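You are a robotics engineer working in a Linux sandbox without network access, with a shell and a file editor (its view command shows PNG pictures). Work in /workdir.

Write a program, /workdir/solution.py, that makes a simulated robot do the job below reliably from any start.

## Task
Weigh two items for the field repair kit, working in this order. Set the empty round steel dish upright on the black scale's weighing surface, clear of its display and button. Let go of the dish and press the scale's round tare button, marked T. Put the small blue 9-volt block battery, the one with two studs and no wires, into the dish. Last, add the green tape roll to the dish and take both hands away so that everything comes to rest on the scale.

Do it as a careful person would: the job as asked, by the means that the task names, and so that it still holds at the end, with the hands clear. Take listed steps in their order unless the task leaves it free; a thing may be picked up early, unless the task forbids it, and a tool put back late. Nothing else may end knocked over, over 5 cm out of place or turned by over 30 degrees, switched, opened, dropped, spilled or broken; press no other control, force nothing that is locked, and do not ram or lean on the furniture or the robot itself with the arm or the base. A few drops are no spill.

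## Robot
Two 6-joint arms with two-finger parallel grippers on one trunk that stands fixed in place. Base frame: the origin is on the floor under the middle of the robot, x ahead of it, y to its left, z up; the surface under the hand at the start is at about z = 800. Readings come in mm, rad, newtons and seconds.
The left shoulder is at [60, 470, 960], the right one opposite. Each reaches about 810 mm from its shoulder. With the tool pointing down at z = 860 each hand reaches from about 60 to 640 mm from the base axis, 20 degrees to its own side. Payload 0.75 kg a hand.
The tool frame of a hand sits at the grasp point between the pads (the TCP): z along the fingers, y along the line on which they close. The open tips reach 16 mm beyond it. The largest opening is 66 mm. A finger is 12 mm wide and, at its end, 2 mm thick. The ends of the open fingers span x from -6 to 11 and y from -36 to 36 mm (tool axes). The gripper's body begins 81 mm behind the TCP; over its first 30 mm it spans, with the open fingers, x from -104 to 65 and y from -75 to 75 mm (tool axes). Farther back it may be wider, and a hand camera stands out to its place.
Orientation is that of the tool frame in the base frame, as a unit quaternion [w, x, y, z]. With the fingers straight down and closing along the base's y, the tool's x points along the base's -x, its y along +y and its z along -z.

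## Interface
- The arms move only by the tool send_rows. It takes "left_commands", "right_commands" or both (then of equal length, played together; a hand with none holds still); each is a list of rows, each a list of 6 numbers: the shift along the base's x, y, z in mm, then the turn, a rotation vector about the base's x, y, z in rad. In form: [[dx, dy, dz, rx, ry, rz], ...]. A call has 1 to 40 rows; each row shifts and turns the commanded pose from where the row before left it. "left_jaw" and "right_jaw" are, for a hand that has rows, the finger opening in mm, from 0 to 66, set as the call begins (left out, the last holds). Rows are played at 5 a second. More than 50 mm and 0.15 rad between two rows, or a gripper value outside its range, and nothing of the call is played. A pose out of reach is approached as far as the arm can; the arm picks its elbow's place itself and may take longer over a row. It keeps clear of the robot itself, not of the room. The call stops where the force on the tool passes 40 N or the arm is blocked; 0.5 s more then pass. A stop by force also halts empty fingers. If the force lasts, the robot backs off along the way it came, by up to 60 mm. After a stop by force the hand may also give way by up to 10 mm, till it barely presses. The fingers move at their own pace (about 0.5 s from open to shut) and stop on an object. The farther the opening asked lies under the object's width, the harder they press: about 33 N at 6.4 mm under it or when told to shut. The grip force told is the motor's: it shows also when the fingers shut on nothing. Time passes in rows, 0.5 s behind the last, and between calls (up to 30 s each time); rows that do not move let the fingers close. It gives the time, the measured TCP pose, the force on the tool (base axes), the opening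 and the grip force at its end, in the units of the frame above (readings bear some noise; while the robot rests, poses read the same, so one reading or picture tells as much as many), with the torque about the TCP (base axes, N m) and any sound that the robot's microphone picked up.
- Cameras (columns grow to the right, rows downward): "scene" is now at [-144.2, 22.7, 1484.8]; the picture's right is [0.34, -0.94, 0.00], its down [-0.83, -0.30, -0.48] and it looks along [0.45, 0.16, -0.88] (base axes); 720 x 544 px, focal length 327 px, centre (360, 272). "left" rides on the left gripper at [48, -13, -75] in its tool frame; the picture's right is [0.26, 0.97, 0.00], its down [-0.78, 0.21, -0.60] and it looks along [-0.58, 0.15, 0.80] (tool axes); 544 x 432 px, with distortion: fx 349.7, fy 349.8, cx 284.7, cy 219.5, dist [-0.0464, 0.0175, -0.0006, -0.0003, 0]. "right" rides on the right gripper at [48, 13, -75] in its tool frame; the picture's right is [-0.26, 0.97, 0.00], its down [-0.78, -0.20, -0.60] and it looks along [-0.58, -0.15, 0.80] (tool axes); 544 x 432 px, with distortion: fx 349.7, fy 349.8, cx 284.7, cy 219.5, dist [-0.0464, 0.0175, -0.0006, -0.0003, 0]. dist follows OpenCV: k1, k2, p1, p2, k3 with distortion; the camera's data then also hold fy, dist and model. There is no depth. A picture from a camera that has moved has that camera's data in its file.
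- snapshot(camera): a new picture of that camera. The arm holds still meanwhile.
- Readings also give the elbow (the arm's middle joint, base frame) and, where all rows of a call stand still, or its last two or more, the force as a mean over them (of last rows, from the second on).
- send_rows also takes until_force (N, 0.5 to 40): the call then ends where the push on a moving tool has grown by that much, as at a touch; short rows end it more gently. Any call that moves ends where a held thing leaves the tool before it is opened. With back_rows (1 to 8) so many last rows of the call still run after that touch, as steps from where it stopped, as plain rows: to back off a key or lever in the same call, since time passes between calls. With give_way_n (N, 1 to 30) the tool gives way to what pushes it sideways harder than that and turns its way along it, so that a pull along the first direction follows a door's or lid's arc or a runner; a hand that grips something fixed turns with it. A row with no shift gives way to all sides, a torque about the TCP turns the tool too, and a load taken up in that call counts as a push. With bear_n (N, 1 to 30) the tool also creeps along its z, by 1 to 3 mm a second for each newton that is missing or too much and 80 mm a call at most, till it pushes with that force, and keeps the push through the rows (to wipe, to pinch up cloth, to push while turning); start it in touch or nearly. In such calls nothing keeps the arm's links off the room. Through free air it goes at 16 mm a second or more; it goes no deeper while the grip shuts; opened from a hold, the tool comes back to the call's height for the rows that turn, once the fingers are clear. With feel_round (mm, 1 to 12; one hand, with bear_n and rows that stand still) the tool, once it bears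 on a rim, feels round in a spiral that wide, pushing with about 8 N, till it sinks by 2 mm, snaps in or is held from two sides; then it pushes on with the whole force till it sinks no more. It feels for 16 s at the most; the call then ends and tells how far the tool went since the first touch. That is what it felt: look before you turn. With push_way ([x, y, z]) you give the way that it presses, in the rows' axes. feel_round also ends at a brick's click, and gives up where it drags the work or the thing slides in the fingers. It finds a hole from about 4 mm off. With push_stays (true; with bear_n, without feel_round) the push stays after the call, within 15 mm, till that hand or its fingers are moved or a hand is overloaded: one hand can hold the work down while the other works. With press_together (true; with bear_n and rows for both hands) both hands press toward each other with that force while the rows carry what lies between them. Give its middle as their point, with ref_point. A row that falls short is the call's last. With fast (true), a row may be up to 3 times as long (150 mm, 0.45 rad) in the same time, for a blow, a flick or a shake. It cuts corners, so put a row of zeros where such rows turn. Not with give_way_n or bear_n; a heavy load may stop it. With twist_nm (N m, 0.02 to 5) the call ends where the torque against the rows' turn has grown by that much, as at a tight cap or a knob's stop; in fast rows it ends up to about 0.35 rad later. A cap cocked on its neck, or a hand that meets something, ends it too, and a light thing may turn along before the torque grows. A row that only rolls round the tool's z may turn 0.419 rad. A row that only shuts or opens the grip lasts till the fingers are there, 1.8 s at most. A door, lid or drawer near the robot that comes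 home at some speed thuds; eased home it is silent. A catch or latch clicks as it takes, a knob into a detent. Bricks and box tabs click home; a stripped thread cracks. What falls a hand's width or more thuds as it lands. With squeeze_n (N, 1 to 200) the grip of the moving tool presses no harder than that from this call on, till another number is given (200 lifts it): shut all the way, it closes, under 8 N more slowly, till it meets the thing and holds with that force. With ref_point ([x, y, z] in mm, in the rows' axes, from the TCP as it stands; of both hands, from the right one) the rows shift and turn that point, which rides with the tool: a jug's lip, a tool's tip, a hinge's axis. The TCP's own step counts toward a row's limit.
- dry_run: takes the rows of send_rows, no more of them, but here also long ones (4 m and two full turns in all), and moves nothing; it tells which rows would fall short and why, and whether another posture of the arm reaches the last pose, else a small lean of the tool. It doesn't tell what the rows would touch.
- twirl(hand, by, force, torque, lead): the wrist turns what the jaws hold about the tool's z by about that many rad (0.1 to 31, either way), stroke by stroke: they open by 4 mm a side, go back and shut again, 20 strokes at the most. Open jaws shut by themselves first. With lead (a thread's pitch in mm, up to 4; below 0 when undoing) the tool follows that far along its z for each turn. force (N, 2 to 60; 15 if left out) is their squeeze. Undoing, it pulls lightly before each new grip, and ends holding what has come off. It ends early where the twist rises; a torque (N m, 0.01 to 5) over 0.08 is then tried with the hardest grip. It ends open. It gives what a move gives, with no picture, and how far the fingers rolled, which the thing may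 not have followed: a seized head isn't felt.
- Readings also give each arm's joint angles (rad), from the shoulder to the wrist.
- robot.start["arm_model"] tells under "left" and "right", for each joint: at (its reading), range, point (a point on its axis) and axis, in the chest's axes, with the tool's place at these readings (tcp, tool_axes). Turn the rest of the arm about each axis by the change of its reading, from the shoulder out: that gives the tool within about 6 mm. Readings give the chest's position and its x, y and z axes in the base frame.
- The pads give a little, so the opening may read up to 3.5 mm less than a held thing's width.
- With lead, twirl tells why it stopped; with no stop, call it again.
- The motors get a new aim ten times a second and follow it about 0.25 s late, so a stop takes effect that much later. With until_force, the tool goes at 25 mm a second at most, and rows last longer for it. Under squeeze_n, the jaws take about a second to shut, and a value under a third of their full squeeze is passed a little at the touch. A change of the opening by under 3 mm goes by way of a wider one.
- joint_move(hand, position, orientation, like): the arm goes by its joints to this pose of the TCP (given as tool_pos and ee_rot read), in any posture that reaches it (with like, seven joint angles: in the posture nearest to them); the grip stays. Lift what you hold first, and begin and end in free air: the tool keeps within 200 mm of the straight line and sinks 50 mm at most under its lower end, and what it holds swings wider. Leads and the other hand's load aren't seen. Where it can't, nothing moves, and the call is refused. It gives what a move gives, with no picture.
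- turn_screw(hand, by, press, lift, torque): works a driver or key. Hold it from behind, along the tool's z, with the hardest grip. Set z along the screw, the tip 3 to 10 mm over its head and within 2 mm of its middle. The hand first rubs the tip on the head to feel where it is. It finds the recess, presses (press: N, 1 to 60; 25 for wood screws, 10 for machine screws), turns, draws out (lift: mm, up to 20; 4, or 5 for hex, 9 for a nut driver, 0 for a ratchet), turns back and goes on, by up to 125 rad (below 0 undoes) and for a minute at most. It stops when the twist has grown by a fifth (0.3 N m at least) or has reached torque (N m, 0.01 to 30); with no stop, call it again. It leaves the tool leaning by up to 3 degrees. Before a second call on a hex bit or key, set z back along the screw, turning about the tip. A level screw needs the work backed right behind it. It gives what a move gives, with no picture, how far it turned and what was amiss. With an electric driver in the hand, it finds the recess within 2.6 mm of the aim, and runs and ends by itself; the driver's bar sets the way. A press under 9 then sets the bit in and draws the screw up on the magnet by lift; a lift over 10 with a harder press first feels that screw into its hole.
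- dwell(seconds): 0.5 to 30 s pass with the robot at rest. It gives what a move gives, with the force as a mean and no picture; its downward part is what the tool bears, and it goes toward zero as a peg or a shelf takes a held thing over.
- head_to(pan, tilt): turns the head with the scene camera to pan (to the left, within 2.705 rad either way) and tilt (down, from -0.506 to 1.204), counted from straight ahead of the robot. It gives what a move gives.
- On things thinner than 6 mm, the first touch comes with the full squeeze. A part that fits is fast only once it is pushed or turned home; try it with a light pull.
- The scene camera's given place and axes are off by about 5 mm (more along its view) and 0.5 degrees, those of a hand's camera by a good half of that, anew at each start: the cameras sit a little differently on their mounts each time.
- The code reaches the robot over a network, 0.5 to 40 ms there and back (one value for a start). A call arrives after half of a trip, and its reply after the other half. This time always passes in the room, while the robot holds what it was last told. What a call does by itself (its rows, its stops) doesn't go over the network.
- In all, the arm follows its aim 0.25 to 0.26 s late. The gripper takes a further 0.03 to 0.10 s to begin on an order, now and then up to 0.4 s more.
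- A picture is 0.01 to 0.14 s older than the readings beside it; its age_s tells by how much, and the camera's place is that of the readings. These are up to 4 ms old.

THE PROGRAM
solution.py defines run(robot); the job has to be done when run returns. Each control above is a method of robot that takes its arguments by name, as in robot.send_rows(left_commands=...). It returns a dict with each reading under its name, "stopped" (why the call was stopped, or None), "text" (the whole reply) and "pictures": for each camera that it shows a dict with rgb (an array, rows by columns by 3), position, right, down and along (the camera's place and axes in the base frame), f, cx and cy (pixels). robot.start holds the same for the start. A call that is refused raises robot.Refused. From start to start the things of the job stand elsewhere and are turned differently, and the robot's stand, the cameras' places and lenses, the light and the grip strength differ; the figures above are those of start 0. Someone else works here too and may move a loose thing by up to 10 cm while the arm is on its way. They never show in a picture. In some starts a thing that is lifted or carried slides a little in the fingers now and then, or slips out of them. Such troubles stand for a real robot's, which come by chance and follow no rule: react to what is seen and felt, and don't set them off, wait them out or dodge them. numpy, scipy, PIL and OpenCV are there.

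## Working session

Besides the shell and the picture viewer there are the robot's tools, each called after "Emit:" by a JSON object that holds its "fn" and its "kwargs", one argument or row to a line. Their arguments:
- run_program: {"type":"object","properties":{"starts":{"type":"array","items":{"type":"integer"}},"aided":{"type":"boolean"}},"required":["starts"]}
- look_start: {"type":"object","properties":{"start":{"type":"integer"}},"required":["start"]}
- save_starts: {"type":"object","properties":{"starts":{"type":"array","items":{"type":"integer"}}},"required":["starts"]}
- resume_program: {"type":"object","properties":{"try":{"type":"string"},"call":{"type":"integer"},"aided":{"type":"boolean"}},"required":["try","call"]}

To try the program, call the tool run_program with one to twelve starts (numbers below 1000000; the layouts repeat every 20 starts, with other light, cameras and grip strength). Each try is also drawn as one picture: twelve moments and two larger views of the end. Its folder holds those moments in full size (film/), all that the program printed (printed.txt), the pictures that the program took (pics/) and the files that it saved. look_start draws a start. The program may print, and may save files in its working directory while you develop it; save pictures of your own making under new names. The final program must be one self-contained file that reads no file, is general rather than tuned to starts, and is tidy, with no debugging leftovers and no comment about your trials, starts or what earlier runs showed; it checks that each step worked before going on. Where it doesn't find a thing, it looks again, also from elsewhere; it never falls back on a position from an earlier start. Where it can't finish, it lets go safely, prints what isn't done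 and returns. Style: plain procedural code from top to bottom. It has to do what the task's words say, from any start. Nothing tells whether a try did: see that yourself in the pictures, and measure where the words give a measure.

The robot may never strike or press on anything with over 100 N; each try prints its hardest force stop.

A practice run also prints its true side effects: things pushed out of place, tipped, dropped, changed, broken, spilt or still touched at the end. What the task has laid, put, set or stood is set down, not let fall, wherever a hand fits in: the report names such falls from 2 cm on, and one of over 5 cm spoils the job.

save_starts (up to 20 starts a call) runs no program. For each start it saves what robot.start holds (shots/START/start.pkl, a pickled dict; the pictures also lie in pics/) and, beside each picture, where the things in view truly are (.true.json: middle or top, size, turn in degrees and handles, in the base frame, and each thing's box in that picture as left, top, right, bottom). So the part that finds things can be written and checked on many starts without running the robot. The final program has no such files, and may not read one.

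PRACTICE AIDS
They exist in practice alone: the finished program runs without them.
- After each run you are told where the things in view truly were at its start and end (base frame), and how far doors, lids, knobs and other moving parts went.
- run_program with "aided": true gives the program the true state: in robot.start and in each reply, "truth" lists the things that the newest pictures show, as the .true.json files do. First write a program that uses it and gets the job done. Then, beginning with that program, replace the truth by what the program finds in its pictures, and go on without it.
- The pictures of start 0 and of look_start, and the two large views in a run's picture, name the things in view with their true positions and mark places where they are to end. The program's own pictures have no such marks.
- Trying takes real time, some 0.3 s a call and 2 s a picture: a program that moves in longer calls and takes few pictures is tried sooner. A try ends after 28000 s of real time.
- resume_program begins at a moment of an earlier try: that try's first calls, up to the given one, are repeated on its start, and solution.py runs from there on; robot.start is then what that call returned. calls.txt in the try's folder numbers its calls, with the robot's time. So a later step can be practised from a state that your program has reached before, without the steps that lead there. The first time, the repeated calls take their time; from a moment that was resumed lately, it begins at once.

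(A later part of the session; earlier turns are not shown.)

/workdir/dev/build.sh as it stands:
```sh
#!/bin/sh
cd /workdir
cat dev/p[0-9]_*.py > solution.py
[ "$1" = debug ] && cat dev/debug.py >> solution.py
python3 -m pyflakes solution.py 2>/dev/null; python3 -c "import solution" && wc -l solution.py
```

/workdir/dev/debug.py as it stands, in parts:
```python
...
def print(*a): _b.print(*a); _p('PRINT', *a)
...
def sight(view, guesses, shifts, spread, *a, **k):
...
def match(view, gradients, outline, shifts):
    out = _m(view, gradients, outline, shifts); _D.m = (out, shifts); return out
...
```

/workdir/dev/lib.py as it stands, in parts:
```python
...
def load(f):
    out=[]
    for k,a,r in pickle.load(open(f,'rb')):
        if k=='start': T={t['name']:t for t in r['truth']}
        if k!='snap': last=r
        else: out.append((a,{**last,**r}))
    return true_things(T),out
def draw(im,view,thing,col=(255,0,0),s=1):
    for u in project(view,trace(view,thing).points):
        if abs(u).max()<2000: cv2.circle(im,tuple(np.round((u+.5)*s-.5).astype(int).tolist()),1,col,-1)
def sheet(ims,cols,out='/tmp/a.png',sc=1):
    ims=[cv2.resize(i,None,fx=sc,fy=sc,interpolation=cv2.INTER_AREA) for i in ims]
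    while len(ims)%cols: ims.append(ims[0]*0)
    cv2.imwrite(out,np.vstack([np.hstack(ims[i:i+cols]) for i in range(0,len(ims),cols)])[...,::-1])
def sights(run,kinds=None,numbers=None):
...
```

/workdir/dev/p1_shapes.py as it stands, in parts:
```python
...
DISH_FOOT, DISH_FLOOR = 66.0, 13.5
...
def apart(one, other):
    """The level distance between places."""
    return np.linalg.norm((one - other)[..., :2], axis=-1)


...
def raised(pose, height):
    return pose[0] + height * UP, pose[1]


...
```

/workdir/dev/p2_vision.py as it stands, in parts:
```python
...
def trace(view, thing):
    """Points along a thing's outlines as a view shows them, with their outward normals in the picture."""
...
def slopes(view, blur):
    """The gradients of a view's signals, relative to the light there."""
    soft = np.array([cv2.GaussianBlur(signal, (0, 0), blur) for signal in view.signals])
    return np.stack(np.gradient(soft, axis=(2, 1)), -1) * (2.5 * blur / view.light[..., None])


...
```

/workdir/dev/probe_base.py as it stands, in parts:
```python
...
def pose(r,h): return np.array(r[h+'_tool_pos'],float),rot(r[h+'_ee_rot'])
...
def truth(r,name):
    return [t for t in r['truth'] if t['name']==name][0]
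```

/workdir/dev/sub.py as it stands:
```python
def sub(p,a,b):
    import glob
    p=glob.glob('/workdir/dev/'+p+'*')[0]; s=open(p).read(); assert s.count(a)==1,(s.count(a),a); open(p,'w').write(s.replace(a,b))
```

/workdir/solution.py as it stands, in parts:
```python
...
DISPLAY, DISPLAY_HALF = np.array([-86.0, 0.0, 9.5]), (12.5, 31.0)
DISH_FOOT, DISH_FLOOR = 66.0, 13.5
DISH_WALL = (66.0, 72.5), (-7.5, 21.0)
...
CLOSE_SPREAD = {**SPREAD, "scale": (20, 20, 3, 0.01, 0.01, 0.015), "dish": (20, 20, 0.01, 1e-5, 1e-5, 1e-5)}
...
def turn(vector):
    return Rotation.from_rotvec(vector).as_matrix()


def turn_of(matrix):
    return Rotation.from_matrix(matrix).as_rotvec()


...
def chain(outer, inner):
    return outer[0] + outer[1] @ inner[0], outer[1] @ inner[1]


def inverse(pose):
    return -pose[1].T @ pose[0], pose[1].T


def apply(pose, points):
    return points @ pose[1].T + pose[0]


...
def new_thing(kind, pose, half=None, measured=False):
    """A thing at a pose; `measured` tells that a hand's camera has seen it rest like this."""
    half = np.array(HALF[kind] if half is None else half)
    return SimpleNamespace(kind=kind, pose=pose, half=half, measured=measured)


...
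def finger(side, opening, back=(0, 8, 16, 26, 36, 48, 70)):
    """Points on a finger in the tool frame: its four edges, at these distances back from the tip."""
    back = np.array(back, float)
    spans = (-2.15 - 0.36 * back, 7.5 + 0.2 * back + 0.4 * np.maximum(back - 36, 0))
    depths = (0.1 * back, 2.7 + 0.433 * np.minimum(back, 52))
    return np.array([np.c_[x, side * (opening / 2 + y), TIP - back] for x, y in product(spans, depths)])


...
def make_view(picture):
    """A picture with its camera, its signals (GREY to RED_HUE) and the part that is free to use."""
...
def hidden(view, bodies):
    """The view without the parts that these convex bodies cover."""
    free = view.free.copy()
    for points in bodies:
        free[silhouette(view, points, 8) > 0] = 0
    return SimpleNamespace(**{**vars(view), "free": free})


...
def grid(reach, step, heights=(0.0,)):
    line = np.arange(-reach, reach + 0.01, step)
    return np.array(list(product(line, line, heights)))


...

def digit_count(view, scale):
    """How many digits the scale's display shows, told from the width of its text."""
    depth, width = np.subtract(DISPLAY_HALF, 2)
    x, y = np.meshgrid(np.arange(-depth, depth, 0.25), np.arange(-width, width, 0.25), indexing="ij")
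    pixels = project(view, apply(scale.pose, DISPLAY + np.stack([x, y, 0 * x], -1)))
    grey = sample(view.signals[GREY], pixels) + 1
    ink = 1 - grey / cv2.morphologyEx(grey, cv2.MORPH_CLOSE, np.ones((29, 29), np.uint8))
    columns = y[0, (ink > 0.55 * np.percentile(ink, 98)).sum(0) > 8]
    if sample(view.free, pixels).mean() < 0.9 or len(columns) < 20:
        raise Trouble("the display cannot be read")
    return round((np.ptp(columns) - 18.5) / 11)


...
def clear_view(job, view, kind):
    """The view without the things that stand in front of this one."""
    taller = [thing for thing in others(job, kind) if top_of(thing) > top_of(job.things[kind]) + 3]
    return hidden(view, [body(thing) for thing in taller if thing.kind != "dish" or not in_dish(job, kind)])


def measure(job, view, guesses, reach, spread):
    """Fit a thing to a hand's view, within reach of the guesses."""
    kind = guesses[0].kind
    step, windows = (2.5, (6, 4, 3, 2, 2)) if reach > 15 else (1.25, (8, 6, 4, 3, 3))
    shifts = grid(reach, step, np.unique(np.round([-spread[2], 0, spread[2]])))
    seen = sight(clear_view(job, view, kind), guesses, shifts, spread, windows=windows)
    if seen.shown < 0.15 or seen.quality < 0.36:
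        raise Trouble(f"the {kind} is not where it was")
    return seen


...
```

View /tmp/b.png

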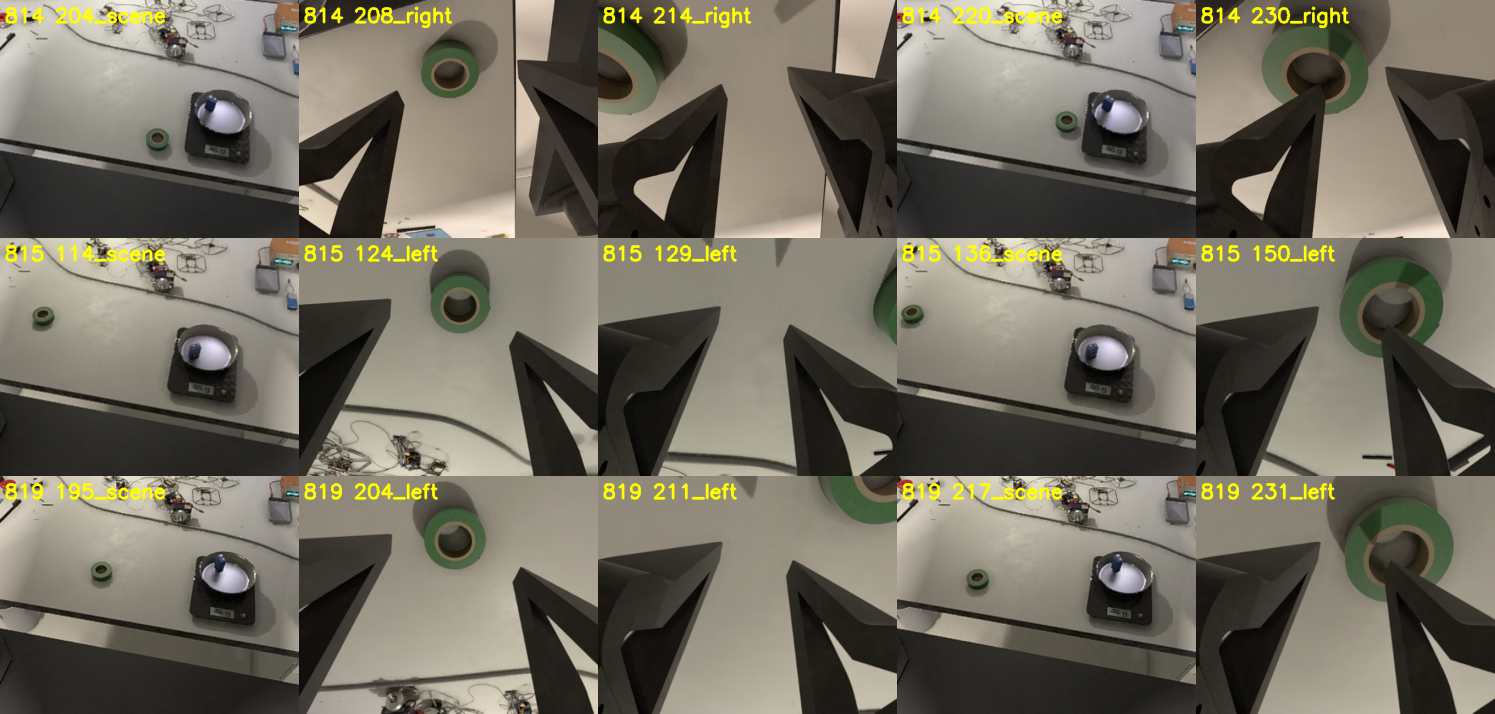

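```bash
cd /workdir && grep -h "SEE.*dish" runs/042_start811/debug.txt runs/042_start676/debug.txt | head -24 | cut -c1-200; cat > dev/close.py <<'E'
exec(open('/workdir/dev/lib.py').read())
import os
out=[]
for run in sorted(glob.glob('/workdir/runs/0[2-4]*')):
    if not os.path.exists(run+'/log.pkl'): continue
    try:
      for S in sights(run,['dish']):
        a=S.args
        if S.truth is None or abs(a['spread'][2]-0.01)>1e-6 or len(a['shifts'])!=289: continue
        seen=sight(S.view,S.guesses,a['shifts'],a['spread'],windows=(8,6,4,3,3))
        err=apart(seen.pose[0],np.array(S.truth['centre']))
        out.append((run.split('/')[-1],S.n,seen.score,seen.quality,seen.shown,err,S))
    except Exception as e: print(run,e)
good=[o for o in out if o[5]<20]; bad=[o for o in out if o[5]>=20]
print(len(good),len(bad))
print('good score',np.percentile([o[2] for o in good],[0,1,5,25,50])*100,'quality',np.percentile([o[3] for o in good],[0,1,5,25,50])*100)
for o in sorted(good,key=lambda o:o[2]+o[3])[:12]: print('G',o[0],o[1],np.array(o[2:5])*100,round(o[5]))
for o in bad: print('B',o[0],o[1],np.array(o[2:5])*100,round(o[5]))
pickle.dump(out,open('/tmp/close.pkl','wb'))
E
python3 dev/close.py
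```

```text
SEE 2 #10 right dish p[342.  124.  825.9] d[-2.8 -0.6  4.9] r[-0.1  0.   0. ] half[75. 75. 21.] s0.92 q0.99 v1.00 true [334.0, 128.0, 821.0] tilt 0 err[ 8.  -4.   4.9]
SEE 3 #18 right dish p[342.  124.4 821. ] d[0. 0. 0.] r[0. 0. 0.] half[75. 75. 21.] s-0.00 q0.00 v0.31 true [386.0, 196.0, 821.0] tilt 0 err[-44.  -71.6   0. ]
SEE 5 #29 left dish p[396.7 182.7 827. ] d[-1.4 -9.6  6. ] r[ 0.2  0.2 -0. ] half[75. 75. 21.] s0.88 q0.78 v0.93 true [386.0, 196.0, 821.0] tilt 0 err[ 10.7 -13.3   6. ]
SEE 6 #34 left dish p[394.6 187.5 821. ] d[-2.6  5.3  0. ] r[-0. -0. -0.] half[75. 75. 21.] s0.68 q1.00 v0.33 true [386.0, 196.0, 821.0] tilt 0 err[ 8.6 -8.5  0. ]
SEE 8 #63 right dish p[ 404.5 -107.1  843.9] d[-4.3 -0.1  5.4] r[-0.3 -0.1 -0. ] half[75. 75. 21.] s0.85 q0.95 v1.00 true [398.0, -102.0, 839.0] tilt 0 err[ 6.5 -5.1  4.9]
SEE 11 #78 right dish p[ 404.6 -106.8  843.5] d[-4.2  0.   5. ] r[-0.1 -0.1  0. ] half[75. 75. 21.] s0.83 q0.93 v1.00 true [398.0, -102.0, 839.0] tilt 0 err[ 6.6 -4.8  4.5]
SEE 16 #112 right dish p[ 404.5 -106.9  843.5] d[-4.4 -0.1  5. ] r[-0.4 -0.2  0. ] half[75. 75. 21.] s0.82 q0.95 v1.00 true [398.0, -102.0, 839.0] tilt 0 err[ 6.5 -4.9  4.5]
SEE 19 #132 right dish p[ 402.8 -103.9  841.9] d[-1.7  3.1  3.4] r[-0.1  0.1 -0. ] half[75. 75. 21.] s0.62 q0.98 v0.30 true [398.0, -102.0, 839.0] tilt 0 err[ 4.8 -1.9  2.9]
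SEE 21 #145 right dish p[ 404.4 -107.   844.2] d[-4.1 -0.4  5.7] r[-0.2 -0.4  0. ] half[75. 75. 21.] s0.85 q0.96 v0.97 true [398.0, -101.0, 839.0] tilt 0 err[ 6.4 -6.   5.2]
SEE 27 #185 right dish p[ 404.5 -106.8  843.3] d[-3.9 -0.3  4.8] r[-0.6  0.   0. ] half[75. 75. 21.] s0.82 q0.95 v0.95 true [398.0, -101.0, 839.0] tilt 0 err[ 6.5 -5.8  4.3]
SEE 31 #207 right dish p[ 403.3 -103.3  838.6] d[-1.2  3.5  0.1] r[-0.1  0.3 -0. ] half[75. 75. 21.] s0.52 q1.00 v0.21 true [398.0, -101.0, 839.0] tilt 0 err[ 5.3 -2.3 -0.4]
SEE 33 #220 right dish p[ 404.8 -107.2  843.4] d[-3.7 -1.4  4.9] r[-0.2 -0.5 -0. ] half[75. 75. 21.] s0.85 q0.97 v0.97 true [398.0, -102.0, 839.0] tilt 0 err[ 6.8 -5.2  4.4]
SEE 2 #10 left dish p[368.9 171.  821.2] d[-1.6 -8.2  0.2] r[-0.4  1.6  0. ] half[75. 75. 21.] s0.89 q0.84 v1.00 true [374.0, 171.0, 821.0] tilt 0 err[-5.1  0.   0.2]
SEE 3 #16 left dish p[385.1 161.3 821. ] d[ 11.2 -10.9  -0. ] r[-0.  0. -0.] half[75. 75. 21.] s0.06 q0.11 v0.48 true [458.0, 119.0, 821.0] tilt 0 err[-72.9  42.3  -0. ]
SEE 5 #27 left dish p[454.6 125.8 827.6] d[-1.  -1.3  6.6] r[-0.  -0.3  0. ] half[75. 75. 21.] s0.89 q0.94 v1.00 true [458.0, 119.0, 821.0] tilt 0 err[-3.4  6.8  6.6]
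SEE 6 #33 left dish p[455.3 125.8 821. ] d[ 1.5 -0.1  0. ] r[-0. -0.  0.] half[75. 75. 21.] s0.74 q0.84 v0.40 true [458.0, 119.0, 821.0] tilt 0 err[-2.7  6.8  0. ]
SEE 8 #58 right dish p[445.3 -39.7 841.4] d[-2.6 -3.4  2.9] r[-0.4  0.4 -0. ] half[75. 75. 21.] s0.86 q0.94 v1.00 true [451.0, -47.0, 839.0] tilt 0 err[-5.7  7.3  2.4]
SEE 11 #75 right dish p[444.5 -39.7 843. ] d[-3.4 -3.1  4.5] r[-0.5 -0.2  0. ] half[75. 75. 21.] s0.90 q0.96 v1.00 true [451.0, -47.0, 839.0] tilt 0 err[-6.5  7.3  4. ]
SEE 16 #103 left dish p[442.7 -41.2 841.4] d[-1.9 -1.5  2.9] r[-0.1  0.1  0. ] half[75. 75. 21.] s0.60 q1.00 v0.29 true [451.0, -47.0, 839.0] tilt 0 err[-8.3  5.8  2.4]
SEE 18 #116 right dish p[445.3 -40.2 841.2] d[-2.2 -4.8  2.7] r[-0.4  0.2  0. ] half[75. 75. 21.] s0.90 q0.97 v1.00 true [451.0, -47.0, 839.0] tilt 0 err[-5.7  6.8  2.2]
SEE 24 #156 right dish p[444.4 -40.1 842.3] d[-3.1 -4.7  3.8] r[-0.8  0.3 -0. ] half[75. 75. 21.] s0.89 q0.96 v1.00 true [451.0, -47.0, 839.0] tilt 0 err[-6.6  6.9  3.3]
SEE 28 #180 right dish p[454.9 -36.8 836.9] d[10.6  3.3 -1.6] r[-0.3 -0.4 -0. ] half[75. 75. 21.] s0.55 q0.97 v0.26 true [451.0, -47.0, 839.0] tilt 0 err[ 3.9 10.2 -2.1]
SEE 30 #194 right dish p[445.8 -40.  840. ] d[-1.5 -4.8  1.5] r[-0.3  0.5  0. ] half[75. 75. 21.] s0.91 q0.97 v1.00 true [451.0, -47.0, 839.0] tilt 0 err[-5.2  7.   1. ]
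74 5
good score [45.2 48.5 53.9 59.4 62.3] quality [40.7 45.4 54.9 72.5 79.7]
G 021_start6 7 [57.6 40.7 40.7] 19
G 039_start16 7 [50.2 49.1 40.7] 4
G 027_start316 8 [59.7 47.2 37.9] 10
G 021_start6 6 [58.5 55.5 42.9] 18
G 020_start28 3 [59.9 55.8 40. ] 10
G 021_start6 10 [62.3 53.7 44.3] 18
G 038_start6 7 [59.6 56.7 42.9] 9
G 030_start411 3 [45.2 75.6 44.3] 4
G 020_start66 7 [60.2 60.7 40. ] 12
G 021_start16 6 [64.9 56.3 40.7] 9
G 021_start3 3 [60.5 63.  37.9] 11
G 021_start11 3 [54.5 69.1 39.3] 3
B 020_start56 8 [69.9 84.9 37.9] 24
B 021_start6 3 [61.1 68.2 31.4] 21
B 038_start401 3 [-2.3  2.7 27.1] 110
B 042_start676 3 [ 6.3 11.5 47.9] 84
B 042_start811 3 [-0.1  0.  31.4] 84
```

```bash
cd /workdir && cp dev/old/solution_040.py solution.py && ls -d runs/*676 && ls runs/0*_start676/pics | grep png | head -14 | tr '\n' ' '; cat > dev/shadow.py <<'E'
exec(open('/workdir/dev/lib.py').read())
def view_of(f):
    rgb=cv2.imread(f)[...,::-1].copy(); v=make_view({**json.load(open(f[:-3]+'json')),'rgb':rgb}); return rgb,v
def with_fingers(v,hand):
    m=np.array([48,13*(1 if hand=='right' else -1),-75.]); s=1 if hand=='right' else -1
    R=np.array([[-0.26*s,0.97,0],[-0.78,-0.2*s,-0.6],[-0.58,-0.15*s,0.8]]).T; R=turn(turn_of(R))
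    tool=chain(v.pose,inverse((m,R)))
    return hidden(v,[apply(tool,finger(side,40).reshape(-1,3)) for side in (-1,1)])
ims=[];cases=[]
for f,hand,p in [(f,f.split('_')[-1][:-4],eval(p)) for f,p in zip(sys.argv[1::2],sys.argv[2::2])]:
    rgb,v=view_of(f); v=with_fingers(v,hand)
    g=new_thing('dish',(np.array(p,float),np.eye(3)))
    seen=sight(v,[g],grid(25,1.25),CLOSE_SPREAD['dish'],windows=(8,6,4,3,3))
    print(f,seen.pose[0],seen.score,seen.quality,seen.shown)
    im=(255*(rgb/255.)**.7).astype(np.uint8); draw(im,v,seen); ims.append(im); cases.append((f,rgb,v,seen))
sheet(ims,2,out='/tmp/b.png'); pickle.dump(cases,open('/tmp/shadow.pkl','wb'))
E
```

```text
runs/031_start676
runs/032_start676
runs/042_start676
000_left.png 000_right.png 000_scene.png 002_left.png 005_right.png 007_scene.png 010_left.png 012_left.png 019_left.png 024_left.png 038_scene.png 041_left.png 043_left.png 050_left.png 
```

```bash
cd /workdir && python3 dev/shadow.py runs/041_start811/pics/023_right.png 338,126,821 runs/041_start811/pics/028_right.png 338,126,821 runs/031_start676/pics/019_left.png 374,171,821 runs/031_start676/pics/024_left.png 374,171,821  runs/041_start811/pics/057_left.png 410,180,821 runs/031_start676/pics/050_left.png 430,130,821
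```

```text
runs/041_start811/pics/023_right.png [337.5 123.6 821. ] 0.464891331481608 0.4337584321076911 0.3357142857142857
runs/041_start811/pics/028_right.png [337.  121.2 821. ] 0.5204770585161657 0.5006047485820615 0.3
runs/031_start676/pics/019_left.png [353.8 180.7 821. ] 0.38284245691111923 0.35979060628371456 0.2785714285714286
runs/031_start676/pics/024_left.png [350.  147.2 821. ] 0.3806303593902327 0.4256322367272986 0.34285714285714286
runs/041_start811/pics/057_left.png [405.3 151.3 821. ] 0.48535922098657847 0.6320409427781286 0.32857142857142857
runs/031_start676/pics/050_left.png [409.3 151.2 821. ] 0.3034183383414498 0.3008093892147806 0.4
```

View /tmp/b.png

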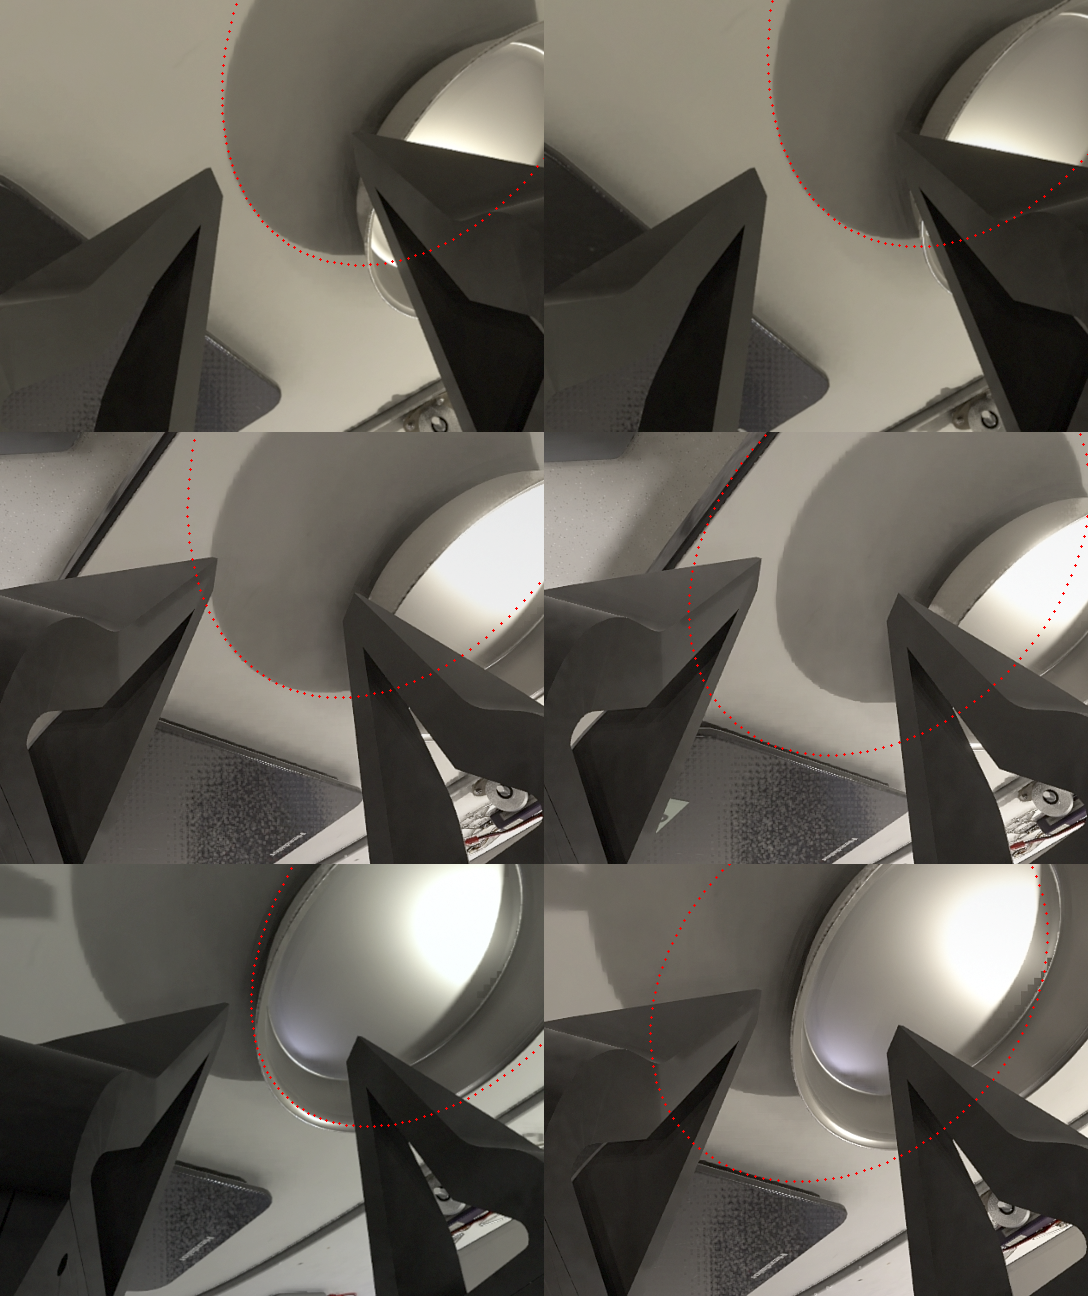

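```bash
cd /workdir && cat > dev/floor.py <<'E'
exec(open('/workdir/dev/lib.py').read())
out=pickle.load(open('/tmp/close.pkl','rb')); sh=pickle.load(open('/tmp/shadow.pkl','rb'))
cases=[]
for o in out:
    S=o[6]; a=S.args
    if o[5]<30: cases.append((o[0]+':%d'%o[1],S.rgb,S.view,sight(S.view,S.guesses,a['shifts'],a['spread'],windows=(8,6,4,3,3)),1))
for f,rgb,v,seen in sh[:3]: cases.append((f[5:],rgb,v,seen,0))
pickle.dump(cases,open('/tmp/cases.pkl','wb'))
def ring(seen,r,z): 
    t=new_thing('dish',(seen.pose[0],np.eye(3)),(r,r,z+1)); return t
tab=np.zeros((len(cases),9,9)); R=np.arange(58,67,1.); Z=np.arange(-13,-4,1.)
for i,(n,rgb,v,seen,ok) in enumerate(cases):
    g=slopes(v,2.5)
    for a,r in enumerate(R):
        for b,z in enumerate(Z):
            tab[i,a,b]=match(v,g,trace(v,ring(seen,r,z)),np.zeros((1,3)))[0]
ok=np.array([c[4] for c in cases])>0
np.set_printoptions(precision=2)
print(R,Z); print(tab[ok].mean(0)); print(np.sort(tab[ok].max((1,2)))); print(tab[~ok].max((1,2)))
E
python3 dev/floor.py
```

```text
[58. 59. 60. 61. 62. 63. 64. 65. 66.] [-13. -12. -11. -10.  -9.  -8.  -7.  -6.  -5.]
[[0.37 0.36 0.35 0.34 0.33 0.32 0.31 0.32 0.33]
 [0.39 0.37 0.37 0.37 0.37 0.35 0.35 0.34 0.34]
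 [0.43 0.42 0.41 0.4  0.39 0.4  0.4  0.4  0.38]
 [0.47 0.47 0.47 0.46 0.45 0.44 0.43 0.42 0.42]
 [0.52 0.52 0.52 0.51 0.5  0.49 0.48 0.47 0.45]
 [0.54 0.54 0.53 0.54 0.55 0.56 0.55 0.54 0.51]
 [0.52 0.53 0.56 0.58 0.58 0.59 0.59 0.57 0.55]
 [0.5  0.53 0.54 0.55 0.57 0.56 0.55 0.53 0.53]
 [0.48 0.48 0.51 0.52 0.52 0.52 0.5  0.5  0.51]]
[0.37 0.39 0.42 0.58 0.59 0.59 0.59 0.59 0.6  0.6  0.61 0.61 0.62 0.62 0.62 0.63 0.63 0.63 0.63 0.63 0.63 0.64 0.64 0.64 0.64 0.64 0.64 0.64 0.65 0.65 0.66 0.66 0.66 0.66 0.66 0.67 0.67 0.67 0.67
 0.68 0.68 0.68 0.68 0.68 0.69 0.69 0.69 0.69 0.69 0.7  0.7  0.7  0.7  0.71 0.71 0.71 0.72 0.72 0.73 0.73 0.73 0.74 0.74 0.74 0.74 0.74 0.75 0.75 0.75 0.76 0.77 0.77 0.78 0.78 0.79 0.8 ]
[0.04 0.03 0.01]
```

```bash
cd /workdir && cat > dev/floor2.py <<'E'
exec(open('/workdir/dev/lib.py').read())
import os
def floor_score(view, dish):
    floor = new_thing("dish", raised(dish.pose, DISH_FLOOR - 2 * dish.half[2]), dish.half - [11, 11, 0])
    return match(view, slopes(view, 2.5), trace(view, floor), grid(2, 2, (-4, 0, 4))).max()
res={}
for run in sorted(glob.glob('/workdir/runs/0[2-4]*')):
    if not os.path.exists(run+'/log.pkl'): continue
    for S in sights(run,['dish']):
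        a=S.args
        if S.truth is None: continue
        err=apart(S.seen.pose[0],np.array(S.truth['centre']))
        res.setdefault((len(a['shifts']),err<30),[]).append((round(float(floor_score(S.view,S.seen)),2),run.split('/')[-1],S.n))
for k,v in sorted(res.items()):
    v.sort(); print(k,len(v),v[:6] if k[1] else v[-6:], 'median',v[len(v)//2][0])
print([floor_score(v,seen) for f,rgb,v,seen in pickle.load(open('/tmp/shadow.pkl','rb'))])
E
python3 dev/floor2.py
```

```text
(81, np.True_) 44 [(0.29, '027_start316', 36), (0.29, '027_start336', 25), (0.31, '020_start66', 28), (0.32, '021_start16', 35), (0.33, '032_start676', 26), (0.4, '020_start65', 34)] median 0.56
(289, np.False_) 3 [(-0.04, '042_start676', 3), (-0.01, '042_start811', 3), (-0.0, '038_start401', 3)] median -0.01
(289, np.True_) 76 [(0.52, '021_start6', 7), (0.54, '027_start316', 4), (0.54, '038_start411', 10), (0.57, '020_start28', 7), (0.57, '027_start316', 3), (0.57, '039_start401', 3)] median 0.67
(363, np.True_) 35 [(0.21, '039_start5', 37), (0.32, '038_start6', 28), (0.33, '038_start5', 32), (0.37, '039_start16', 36), (0.4, '042_start676', 28), (0.42, '039_start401', 32)] median 0.55
(1323, np.True_) 40 [(0.76, '020_start28', 34), (0.78, '020_start28', 28), (0.78, '020_start65', 5), (0.8, '020_start65', 23), (0.8, '020_start78', 9), (0.81, '020_start28', 17)] median 0.83
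(2523, np.True_) 71 [(0.6, '020_start28', 2), (0.62, '027_start336', 2), (0.63, '020_start56', 7), (0.63, '027_start316', 7), (0.63, '027_start342', 2), (0.63, '038_start5', 2)] median 0.69
(5043, np.True_) 212 [(0.65, '021_start9', 9), (0.67, '021_start0', 33), (0.67, '021_start11', 5), (0.69, '021_start0', 39), (0.72, '021_start0', 45), (0.74, '022_start15', 8)] median 0.83
[np.float64(0.036151706962094604), np.float64(0.03911648249889937), np.float64(0.027325764269795754), np.float64(0.23846636592071974), np.float64(0.5159644811508051), np.float64(-0.035700131970106824)]
```

```bash
cd /workdir && python3 - <<'E'
exec(open('dev/sub.py').read())
sub('p2_', '''def digit_count(view, scale):''', '''def shows_floor(view, dish):
    """Whether the edge of the dish's floor shows inside its rim, which tells it from its round shadow."""
    floor = new_thing("dish", raised(dish.pose, DISH_FLOOR - 2 * dish.half[2]), (DISH_INSIDE, DISH_INSIDE, dish.half[2]))
    return match(view, slopes(view, 2.5), trace(view, floor), grid(2, 2, (-4, 0, 4))).max() > 0.25


def digit_count(view, scale):''')
sub('p2_', '''    floor = new_thing("dish", raised(dish.pose, DISH_FLOOR - 2 * dish.half[2]), (DISH_INSIDE, DISH_INSIDE, dish.half[2]))
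''', '''    depth = dish.half[2]
    floor = new_thing("dish", raised(dish.pose, DISH_FLOOR - 2 * depth), (DISH_INSIDE, DISH_INSIDE, depth))
''')
sub('p1_', 'DISH_FOOT, DISH_FLOOR = 66.0, 13.5', 'DISH_FOOT, DISH_INSIDE, DISH_FLOOR = 66.0, 64.0, 13.5')
sub('p6_', '''    seen = sight(clear_view(job, view, kind), guesses, shifts, spread, windows=windows)
    if seen.shown < 0.15 or seen.quality < 0.36:
''', '''    view = clear_view(job, view, kind)
    seen = sight(view, guesses, shifts, spread, windows=windows)
    if seen.shown < 0.15 or seen.quality < 0.36 or (kind == "dish" and not shows_floor(view, seen)):
''')
E
sh dev/build.sh; awk 'length>120' solution.py; diff dev/old/solution_040.py solution.py; python3 - <<'E'
exec(open('/workdir/dev/lib.py').read())
c=pickle.load(open('/tmp/cases.pkl','rb'))
print([(ok,bool(shows_floor(v,seen))) for n,rgb,v,seen,ok in c if bool(ok)!=shows_floor(v,seen)], len(c))
E
```

```text
1193 solution.py
35c35
< DISH_FOOT, DISH_FLOOR = 66.0, 13.5
---
> DISH_FOOT, DISH_INSIDE, DISH_FLOOR = 66.0, 64.0, 13.5
358a359,365
> def shows_floor(view, dish):
>     """Whether the edge of the dish's floor shows inside its rim, which tells it from its round shadow."""
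>     depth = dish.half[2]
>     floor = new_thing("dish", raised(dish.pose, DISH_FLOOR - 2 * depth), (DISH_INSIDE, DISH_INSIDE, depth))
>     return match(view, slopes(view, 2.5), trace(view, floor), grid(2, 2, (-4, 0, 4))).max() > 0.25
> 
> 
832,833c839,841
<     seen = sight(clear_view(job, view, kind), guesses, shifts, spread, windows=windows)
<     if seen.shown < 0.15 or seen.quality < 0.36:
---
>     view = clear_view(job, view, kind)
>     seen = sight(view, guesses, shifts, spread, windows=windows)
>     if seen.shown < 0.15 or seen.quality < 0.36 or (kind == "dish" and not shows_floor(view, seen)):
[] 79
```

Emit:
{"fn": "run_program", "kwargs": {
  "starts": [1200,2301,3402,4503,5604,6705,7806,8907,10008,11109]
}}

```text
start 1200: the program ran to its end; ended at 382 s after 281 calls; force stops 0; side effects: none; picture: runs/043_start1200/film.png
truly, at the start (base frame, mm): parts dish middle [390.0, 131.0, 821.0], turned 83.0 degrees; parts scale pan top [398.0, -100.0, 818.0], turned -90.0 degrees; parts scale tare button middle [294.0, -155.0, 819.0], slid to -0.0 (shut 0.0, open 2.0); block battery middle [377.0, 374.0, 824.0], turned 22.0 degrees; insulating tape middle [388.0, 293.0, 809.0], turned 179.0 degrees; parts scale middle [380.0, -100.0, 809.0], turned -90.0 degrees; red battery plug middle [658.0, -9.0, 846.0], turned 162.0 degrees; black pack lead middle [674.0, 47.0, 851.0]; black sleeved pack cable middle [654.0, 87.0, 834.0]; red pack lead middle [675.0, 47.0, 852.0]; purple battery pack middle [669.0, 54.0, 843.0], turned -88.0 degrees; clear balance plug middle [666.0, 126.0, 848.0], turned -151.0 degrees
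truly, at the end (base frame, mm): parts dish middle [399.0, -103.0, 839.0], turned 132.0 degrees; parts scale pan top [398.0, -100.0, 818.0], turned -90.0 degrees; parts scale tare button middle [294.0, -155.0, 819.0], slid to -0.0 (shut 0.0, open 2.0); block battery middle [420.0, -69.0, 856.0], turned -29.0 degrees; insulating tape middle [401.0, -125.0, 841.0], turned 83.0 degrees; bare spare frame middle [585.0, -554.0, 801.0], turned -70.0 degrees; bare spare frame middle [584.0, -680.0, 801.0], turned -20.0 degrees; flux brush middle [580.0, 650.0, 805.0], turned -10.0 degrees; purple pasted board middle [565.0, 765.0, 806.0], turned -98.0 degrees
truly, parts that move: parts scale tare button slides from 0 (shut) to 2 (open) mm: -0 at the start, -0 to 2 on the way, -0 at the end

start 2301: the program ran to its end; ended at 367 s after 263 calls; force stops 0; side effects: none; picture: runs/043_start2301/film.png
truly, at the start (base frame, mm): parts dish middle [311.0, 55.0, 821.0], turned -143.0 degrees; parts scale pan top [398.0, -150.0, 818.0], turned -90.0 degrees; parts scale tare button middle [294.0, -205.0, 819.0], slid to -0.0 (shut 0.0, open 2.0); block battery middle [348.0, 205.0, 824.0], turned -93.0 degrees; insulating tape middle [377.0, 345.0, 809.0], turned 44.0 degrees; parts scale middle [380.0, -150.0, 809.0], turned -90.0 degrees; red battery plug middle [658.0, -59.0, 846.0], turned 162.0 degrees; clear balance plug middle [666.0, 76.0, 848.0], turned -151.0 degrees; sensor power socket middle [720.0, 261.0, 816.0], turned -168.0 degrees; black shrink sleeve middle [645.0, 480.0, 802.0], turned 10.0 degrees; black pack lead middle [674.0, -3.0, 851.0]; red pack lead middle [675.0, -3.0, 852.0]; purple battery pack middle [669.0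, 4.0, 843.0], turned -88.0 degrees; black sleeved pack cable middle [654.0, 37.0, 834.0]; black motor lead middle [734.0, 238.0, 814.0]; red encoder power wire middle [738.0, 253.0, 814.0]
truly, at the end (base frame, mm): parts dish middle [397.0, -148.0, 839.0], turned -145.0 degrees; parts scale pan top [398.0, -150.0, 818.0], turned -90.0 degrees; parts scale tare button middle [294.0, -205.0, 819.0], slid to -0.0 (shut 0.0, open 2.0); block battery middle [433.0, -126.0, 856.0], turned -149.0 degrees; insulating tape middle [396.0, -176.0, 841.0], turned -48.0 degrees; bare spare frame middle [585.0, -604.0, 801.0], turned -70.0 degrees; flux brush middle [580.0, 600.0, 805.0], turned -10.0 degrees; purple pasted board middle [565.0, 715.0, 806.0], turned -98.0 degrees; bare spare frame middle [584.0, -730.0, 801.0], turned -20.0 degrees; blue heat-proof board middle [575.0, 780.0, 802.0], turned -90.0 degrees; yellow spare pack middle [670.0, -465.0, 808.0], turned 0.0 degrees
truly, parts that move: parts scale tare button slides from 0 (shut) to 2 (open) mm: -0 at the start, -0 to 2 on the way, -0 at the end
Trying again, as the tape is not where it was.

start 3402: the program ran to its end; ended at 355 s after 256 calls; force stops 0; side effects: none; picture: runs/043_start3402/film.png
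truly, at the start (base frame, mm): parts dish middle [480.0, 94.0, 821.0], turned -67.0 degrees; parts scale pan top [448.0, -150.0, 818.0], turned -90.0 degrees; parts scale tare button middle [344.0, -205.0, 819.0], slid to -0.0 (shut 0.0, open 2.0); block battery middle [385.0, 300.0, 824.0], turned 96.0 degrees; insulating tape middle [528.0, 245.0, 809.0], turned -100.0 degrees; parts scale middle [430.0, -150.0, 809.0], turned -90.0 degrees
truly, at the end (base frame, mm): parts dish middle [448.0, -148.0, 839.0], turned -145.0 degrees; parts scale pan top [448.0, -150.0, 818.0], turned -90.0 degrees; parts scale tare button middle [344.0, -205.0, 819.0], slid to -0.0 (shut 0.0, open 2.0); block battery middle [416.0, -165.0, 856.0], turned 31.0 degrees; insulating tape middle [471.0, -132.0, 841.0], turned -151.0 degrees; flux brush middle [630.0, 600.0, 805.0], turned -10.0 degrees; bare spare frame middle [635.0, -604.0, 801.0], turned -70.0 degrees; purple pasted board middle [615.0, 715.0, 806.0], turned -98.0 degrees; bare spare frame middle [634.0, -730.0, 801.0], turned -20.0 degrees; blue heat-proof board middle [625.0, 780.0, 802.0], turned -90.0 degrees; sponge middle [350.0, 950.0, 816.0]
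truly, parts that move: parts scale tare button slides from 0 (shut) to 2 (open) mm: -0 at the start, -0 to 2 on the way, -0 at the end

start 4503: the program ran to its end; ended at 349 s after 229 calls; force stops 0; side effects: none; picture: runs/043_start4503/film.png
truly, at the start (base frame, mm): parts dish middle [405.0, 147.0, 821.0], turned 74.0 degrees; parts scale pan top [398.0, -50.0, 818.0], turned -90.0 degrees; parts scale tare button middle [294.0, -105.0, 819.0], slid to -0.0 (shut 0.0, open 2.0); block battery middle [325.0, 417.0, 824.0], turned 27.0 degrees; insulating tape middle [409.0, 370.0, 809.0], turned 105.0 degrees; parts scale middle [380.0, -50.0, 809.0], turned -90.0 degrees; red battery plug middle [658.0, 41.0, 846.0], turned 162.0 degrees; black pack lead middle [674.0, 97.0, 851.0]; red pack lead middle [675.0, 97.0, 852.0]; purple battery pack middle [669.0, 104.0, 843.0], turned -88.0 degrees; black sleeved pack cable middle [654.0, 137.0, 834.0]; axle carrier middle [676.0, 107.0, 823.0], turned -89.0 degrees; LED strip offcut middle [644.0, 138.0, 804.0]; red balance lead middle [671.0, 150.0, 845.0]; sleeved voltage regulator middle [695.0, 105.0, 840.0], turned -90.0 degrees; clear balance plug middle [666.0, 176.0, 848.0], turned -151.0 degrees
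truly, at the end (base frame, mm): parts dish middle [397.0, -52.0, 839.0], turned 101.0 degrees; parts scale pan top [398.0, -50.0, 818.0], turned -90.0 degrees; parts scale tare button middle [294.0, -105.0, 819.0], slid to -0.0 (shut 0.0, open 2.0); block battery middle [379.0, -21.0, 856.0], turned -59.0 degrees; insulating tape middle [408.0, -78.0, 841.0], turned 32.0 degrees; bare spare frame middle [585.0, -504.0, 801.0], turned -70.0 degrees; bare spare frame middle [584.0, -630.0, 801.0], turned -20.0 degrees; flux brush middle [580.0, 700.0, 805.0], turned -10.0 degrees; purple pasted board middle [565.0, 815.0, 806.0], turned -98.0 degrees
truly, parts that move: parts scale tare button slides from 0 (shut) to 2 (open) mm: -0 at the start, -0 to 2 on the way, -0 at the end
Trying again, as the tape is not where it was.

start 5604: the program ran to its end; ended at 291 s after 191 calls; force stops 0; side effects: none; picture: runs/043_start5604/film.png
truly, at the start (base frame, mm): parts dish middle [287.0, 84.0, 821.0], turned -93.0 degrees; parts scale pan top [398.0, -150.0, 818.0], turned -90.0 degrees; parts scale tare button middle [294.0, -205.0, 819.0], slid to -0.0 (shut 0.0, open 2.0); block battery middle [372.0, 213.0, 824.0], turned -163.0 degrees; insulating tape middle [413.0, 311.0, 809.0], turned 74.0 degrees; parts scale middle [380.0, -150.0, 809.0], turned -90.0 degrees; red battery plug middle [658.0, -59.0, 846.0], turned 162.0 degrees
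truly, at the end (base frame, mm): parts dish middle [399.0, -147.0, 839.0], turned -146.0 degrees; parts scale pan top [398.0, -150.0, 818.0], turned -90.0 degrees; parts scale tare button middle [294.0, -205.0, 819.0], slid to -0.0 (shut 0.0, open 2.0); block battery middle [435.0, -130.0, 856.0], turned 30.0 degrees; insulating tape middle [388.0, -135.0, 841.0], turned 45.0 degrees; bare spare frame middle [585.0, -604.0, 801.0], turned -70.0 degrees; flux brush middle [580.0, 600.0, 805.0], turned -10.0 degrees; purple pasted board middle [565.0, 715.0, 806.0], turned -98.0 degrees; bare spare frame middle [584.0, -730.0, 801.0], turned -20.0 degrees; yellow spare pack middle [670.0, -465.0, 808.0], turned 0.0 degrees; blue heat-proof board middle [575.0, 780.0, 802.0], turned -90.0 degrees; blue spare pack middle [670.0, -395.0, 808.0], turned 0.0 degrees
truly, parts that move: parts scale tare button slides from 0 (shut) to 2 (open) mm: -0 at the start, -0 to 2 on the way, -0 at the end

start 6705: the program ran to its end; ended at 335 s after 241 calls; force stops 0; side effects: none; picture: runs/043_start6705/film.png
truly, at the start (base frame, mm): parts dish middle [351.0, 44.0, 821.0], turned -15.0 degrees; parts scale pan top [398.0, -150.0, 818.0], turned -90.0 degrees; parts scale tare button middle [294.0, -205.0, 819.0], slid to -0.0 (shut 0.0, open 2.0); block battery middle [354.0, 343.0, 824.0], turned 56.0 degrees; insulating tape middle [435.0, 253.0, 809.0], turned -72.0 degrees; parts scale middle [380.0, -150.0, 809.0], turned -90.0 degrees
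truly, at the end (base frame, mm): parts dish middle [397.0, -150.0, 839.0], turned -67.0 degrees; parts scale pan top [398.0, -150.0, 818.0], turned -90.0 degrees; parts scale tare button middle [294.0, -205.0, 819.0], slid to -0.0 (shut 0.0, open 2.0); block battery middle [359.0, -167.0, 856.0], turned 32.0 degrees; insulating tape middle [414.0, -151.0, 841.0], turned -130.0 degrees; bare spare frame middle [585.0, -604.0, 801.0], turned -70.0 degrees; flux brush middle [579.0, 600.0, 805.0], turned -10.0 degrees; purple pasted board middle [565.0, 715.0, 806.0], turned -98.0 degrees; bare spare frame middle [584.0, -730.0, 801.0], turned -20.0 degrees; blue heat-proof board middle [575.0, 780.0, 802.0], turned -90.0 degrees
truly, parts that move: parts scale tare button slides from 0 (shut) to 2 (open) mm: -0 at the start, -0 to 2 on the way, -0 at the end

start 7806: the program ran to its end; ended at 395 s after 267 calls; force stops 1, the hardest at 40 N; side effects: none; picture: runs/043_start7806/film.png
truly, at the start (base frame, mm): parts dish middle [428.0, 184.0, 821.0], turned 93.0 degrees; parts scale pan top [448.0, -50.0, 818.0], turned -90.0 degrees; parts scale tare button middle [344.0, -105.0, 819.0], slid to -0.0 (shut 0.0, open 2.0); block battery middle [314.0, 186.0, 824.0], turned -1.0 degrees; insulating tape middle [488.0, 409.0, 809.0], turned -59.0 degrees; parts scale middle [430.0, -50.0, 809.0], turned -90.0 degrees
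truly, at the end (base frame, mm): parts dish middle [448.0, -46.0, 839.0], turned 118.0 degrees; parts scale pan top [448.0, -50.0, 818.0], turned -90.0 degrees; parts scale tare button middle [344.0, -105.0, 819.0], slid to -0.0 (shut 0.0, open 2.0); block battery middle [425.0, -14.0, 856.0], turned -61.0 degrees; insulating tape middle [462.0, -64.0, 841.0], turned -91.0 degrees; bare spare frame middle [635.0, -504.0, 801.0], turned -70.0 degrees; bare spare frame middle [634.0, -630.0, 801.0], turned -20.0 degrees; flux brush middle [630.0, 700.0, 805.0], turned -10.0 degrees
truly, parts that move: parts scale tare button slides from 0 (shut) to 2 (open) mm: -0 at the start, -0 to 2 on the way, -0 at the end
Trying again, as the tape is not where it was.
Trying again, as stopped in row 1 (right hand): the force on the tool passed its limit at 40 N (the readings are from after the stop); the commanded pose is now the measured one.

start 8907: the program ran to its end; ended at 384 s after 273 calls; force stops 0; side effects: none; picture: runs/043_start8907/film.png
truly, at the start (base frame, mm): parts dish middle [380.0, 95.0, 821.0], turned -90.0 degrees; parts scale pan top [398.0, -100.0, 818.0], turned -90.0 degrees; parts scale tare button middle [294.0, -155.0, 819.0], slid to -0.0 (shut 0.0, open 2.0); block battery middle [256.0, 173.0, 824.0], turned -124.0 degrees; insulating tape middle [354.0, 254.0, 809.0], turned 92.0 degrees; parts scale middle [380.0, -100.0, 809.0], turned -90.0 degrees; clear balance plug middle [666.0, 126.0, 848.0], turned -151.0 degrees; black sleeved pack cable middle [654.0, 88.0, 834.0]; red balance lead middle [671.0, 100.0, 845.0]; LED strip offcut middle [644.0, 88.0, 804.0]; purple battery pack middle [669.0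, 55.0, 843.0], turned -88.0 degrees; black pack lead middle [674.0, 48.0, 851.0]; red pack lead middle [675.0, 48.0, 852.0]; axle carrier middle [676.0, 57.0, 823.0], turned -89.0 degrees; red battery plug middle [658.0, -9.0, 846.0], turned 162.0 degrees; sleeved voltage regulator middle [695.0, 55.0, 840.0], turned -90.0 degrees
truly, at the end (base frame, mm): parts dish middle [401.0, -100.0, 839.0], turned -174.0 degrees; parts scale pan top [398.0, -100.0, 818.0], turned -90.0 degrees; block battery middle [417.0, -68.0, 856.0], turned -119.0 degrees; insulating tape middle [399.0, -120.0, 841.0], turned 29.0 degrees; bare spare frame middle [585.0, -554.0, 801.0], turned -70.0 degrees; flux brush middle [579.0, 650.0, 805.0], turned -10.0 degrees; bare spare frame middle [584.0, -680.0, 801.0], turned -20.0 degrees; purple pasted board middle [565.0, 765.0, 806.0], turned -98.0 degrees
truly, parts that move: parts scale tare button slides from 0 (shut) to 2 (open) mm: -0 at the start, -0 to 2 on the way, -0 at the end
Trying again, as the tape is not where it was.

start 10008: the program ran to its end; ended at 308 s after 219 calls; force stops 0; side effects: none; picture: runs/043_start10008/film.png
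truly, at the start (base frame, mm): parts dish middle [400.0, 110.0, 821.0], turned 150.0 degrees; parts scale pan top [398.0, -100.0, 818.0], turned -90.0 degrees; parts scale tare button middle [294.0, -155.0, 819.0], slid to -0.0 (shut 0.0, open 2.0); block battery middle [420.0, 340.0, 824.0], turned -157.0 degrees; insulating tape middle [335.0, 290.0, 809.0], turned 44.0 degrees; parts scale middle [380.0, -100.0, 809.0], turned -90.0 degrees; red battery plug middle [658.0, -9.0, 846.0], turned 162.0 degrees
truly, at the end (base frame, mm): parts dish middle [399.0, -103.0, 839.0], turned 79.0 degrees; parts scale pan top [398.0, -100.0, 818.0], turned -90.0 degrees; parts scale tare button middle [294.0, -155.0, 819.0], slid to -0.0 (shut 0.0, open 2.0); block battery middle [415.0, -66.0, 856.0], turned 151.0 degrees; insulating tape middle [405.0, -119.0, 841.0], turned -33.0 degrees; bare spare frame middle [585.0, -554.0, 801.0], turned -70.0 degrees; flux brush middle [580.0, 650.0, 805.0], turned -10.0 degrees; bare spare frame middle [584.0, -680.0, 801.0], turned -20.0 degrees; purple pasted board middle [565.0, 765.0, 806.0], turned -98.0 degrees
truly, parts that move: parts scale tare button slides from 0 (shut) to 2 (open) mm: -0 at the start, -0 to 2 on the way, -0 at the end

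start 11109: the program ran to its end; ended at 278 s after 190 calls; force stops 0; side effects: none; picture: runs/043_start11109/film.png
truly, at the start (base frame, mm): parts dish middle [439.0, 149.0, 821.0], turned 104.0 degrees; parts scale pan top [398.0, -50.0, 818.0], turned -90.0 degrees; parts scale tare button middle [294.0, -105.0, 819.0], slid to -0.0 (shut 0.0, open 2.0); block battery middle [395.0, 275.0, 824.0], turned 41.0 degrees; insulating tape middle [375.0, 373.0, 809.0], turned -128.0 degrees; parts scale middle [380.0, -50.0, 809.0], turned -90.0 degrees; red battery plug middle [658.0, 41.0, 846.0], turned 162.0 degrees
truly, at the end (base frame, mm): parts dish middle [400.0, -54.0, 839.0], turned 131.0 degrees; parts scale pan top [398.0, -50.0, 818.0], turned -90.0 degrees; block battery middle [380.0, -23.0, 856.0], turned -61.0 degrees; insulating tape middle [395.0, -75.0, 841.0], turned -158.0 degrees; bare spare frame middle [585.0, -504.0, 801.0], turned -70.0 degrees; bare spare frame middle [584.0, -630.0, 801.0], turned -20.0 degrees; flux brush middle [580.0, 700.0, 805.0], turned -10.0 degrees
truly, parts that move: parts scale tare button slides from 0 (shut) to 2 (open) mm: -0 at the start, -0 to 1.4 on the way, -0 at the end
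```

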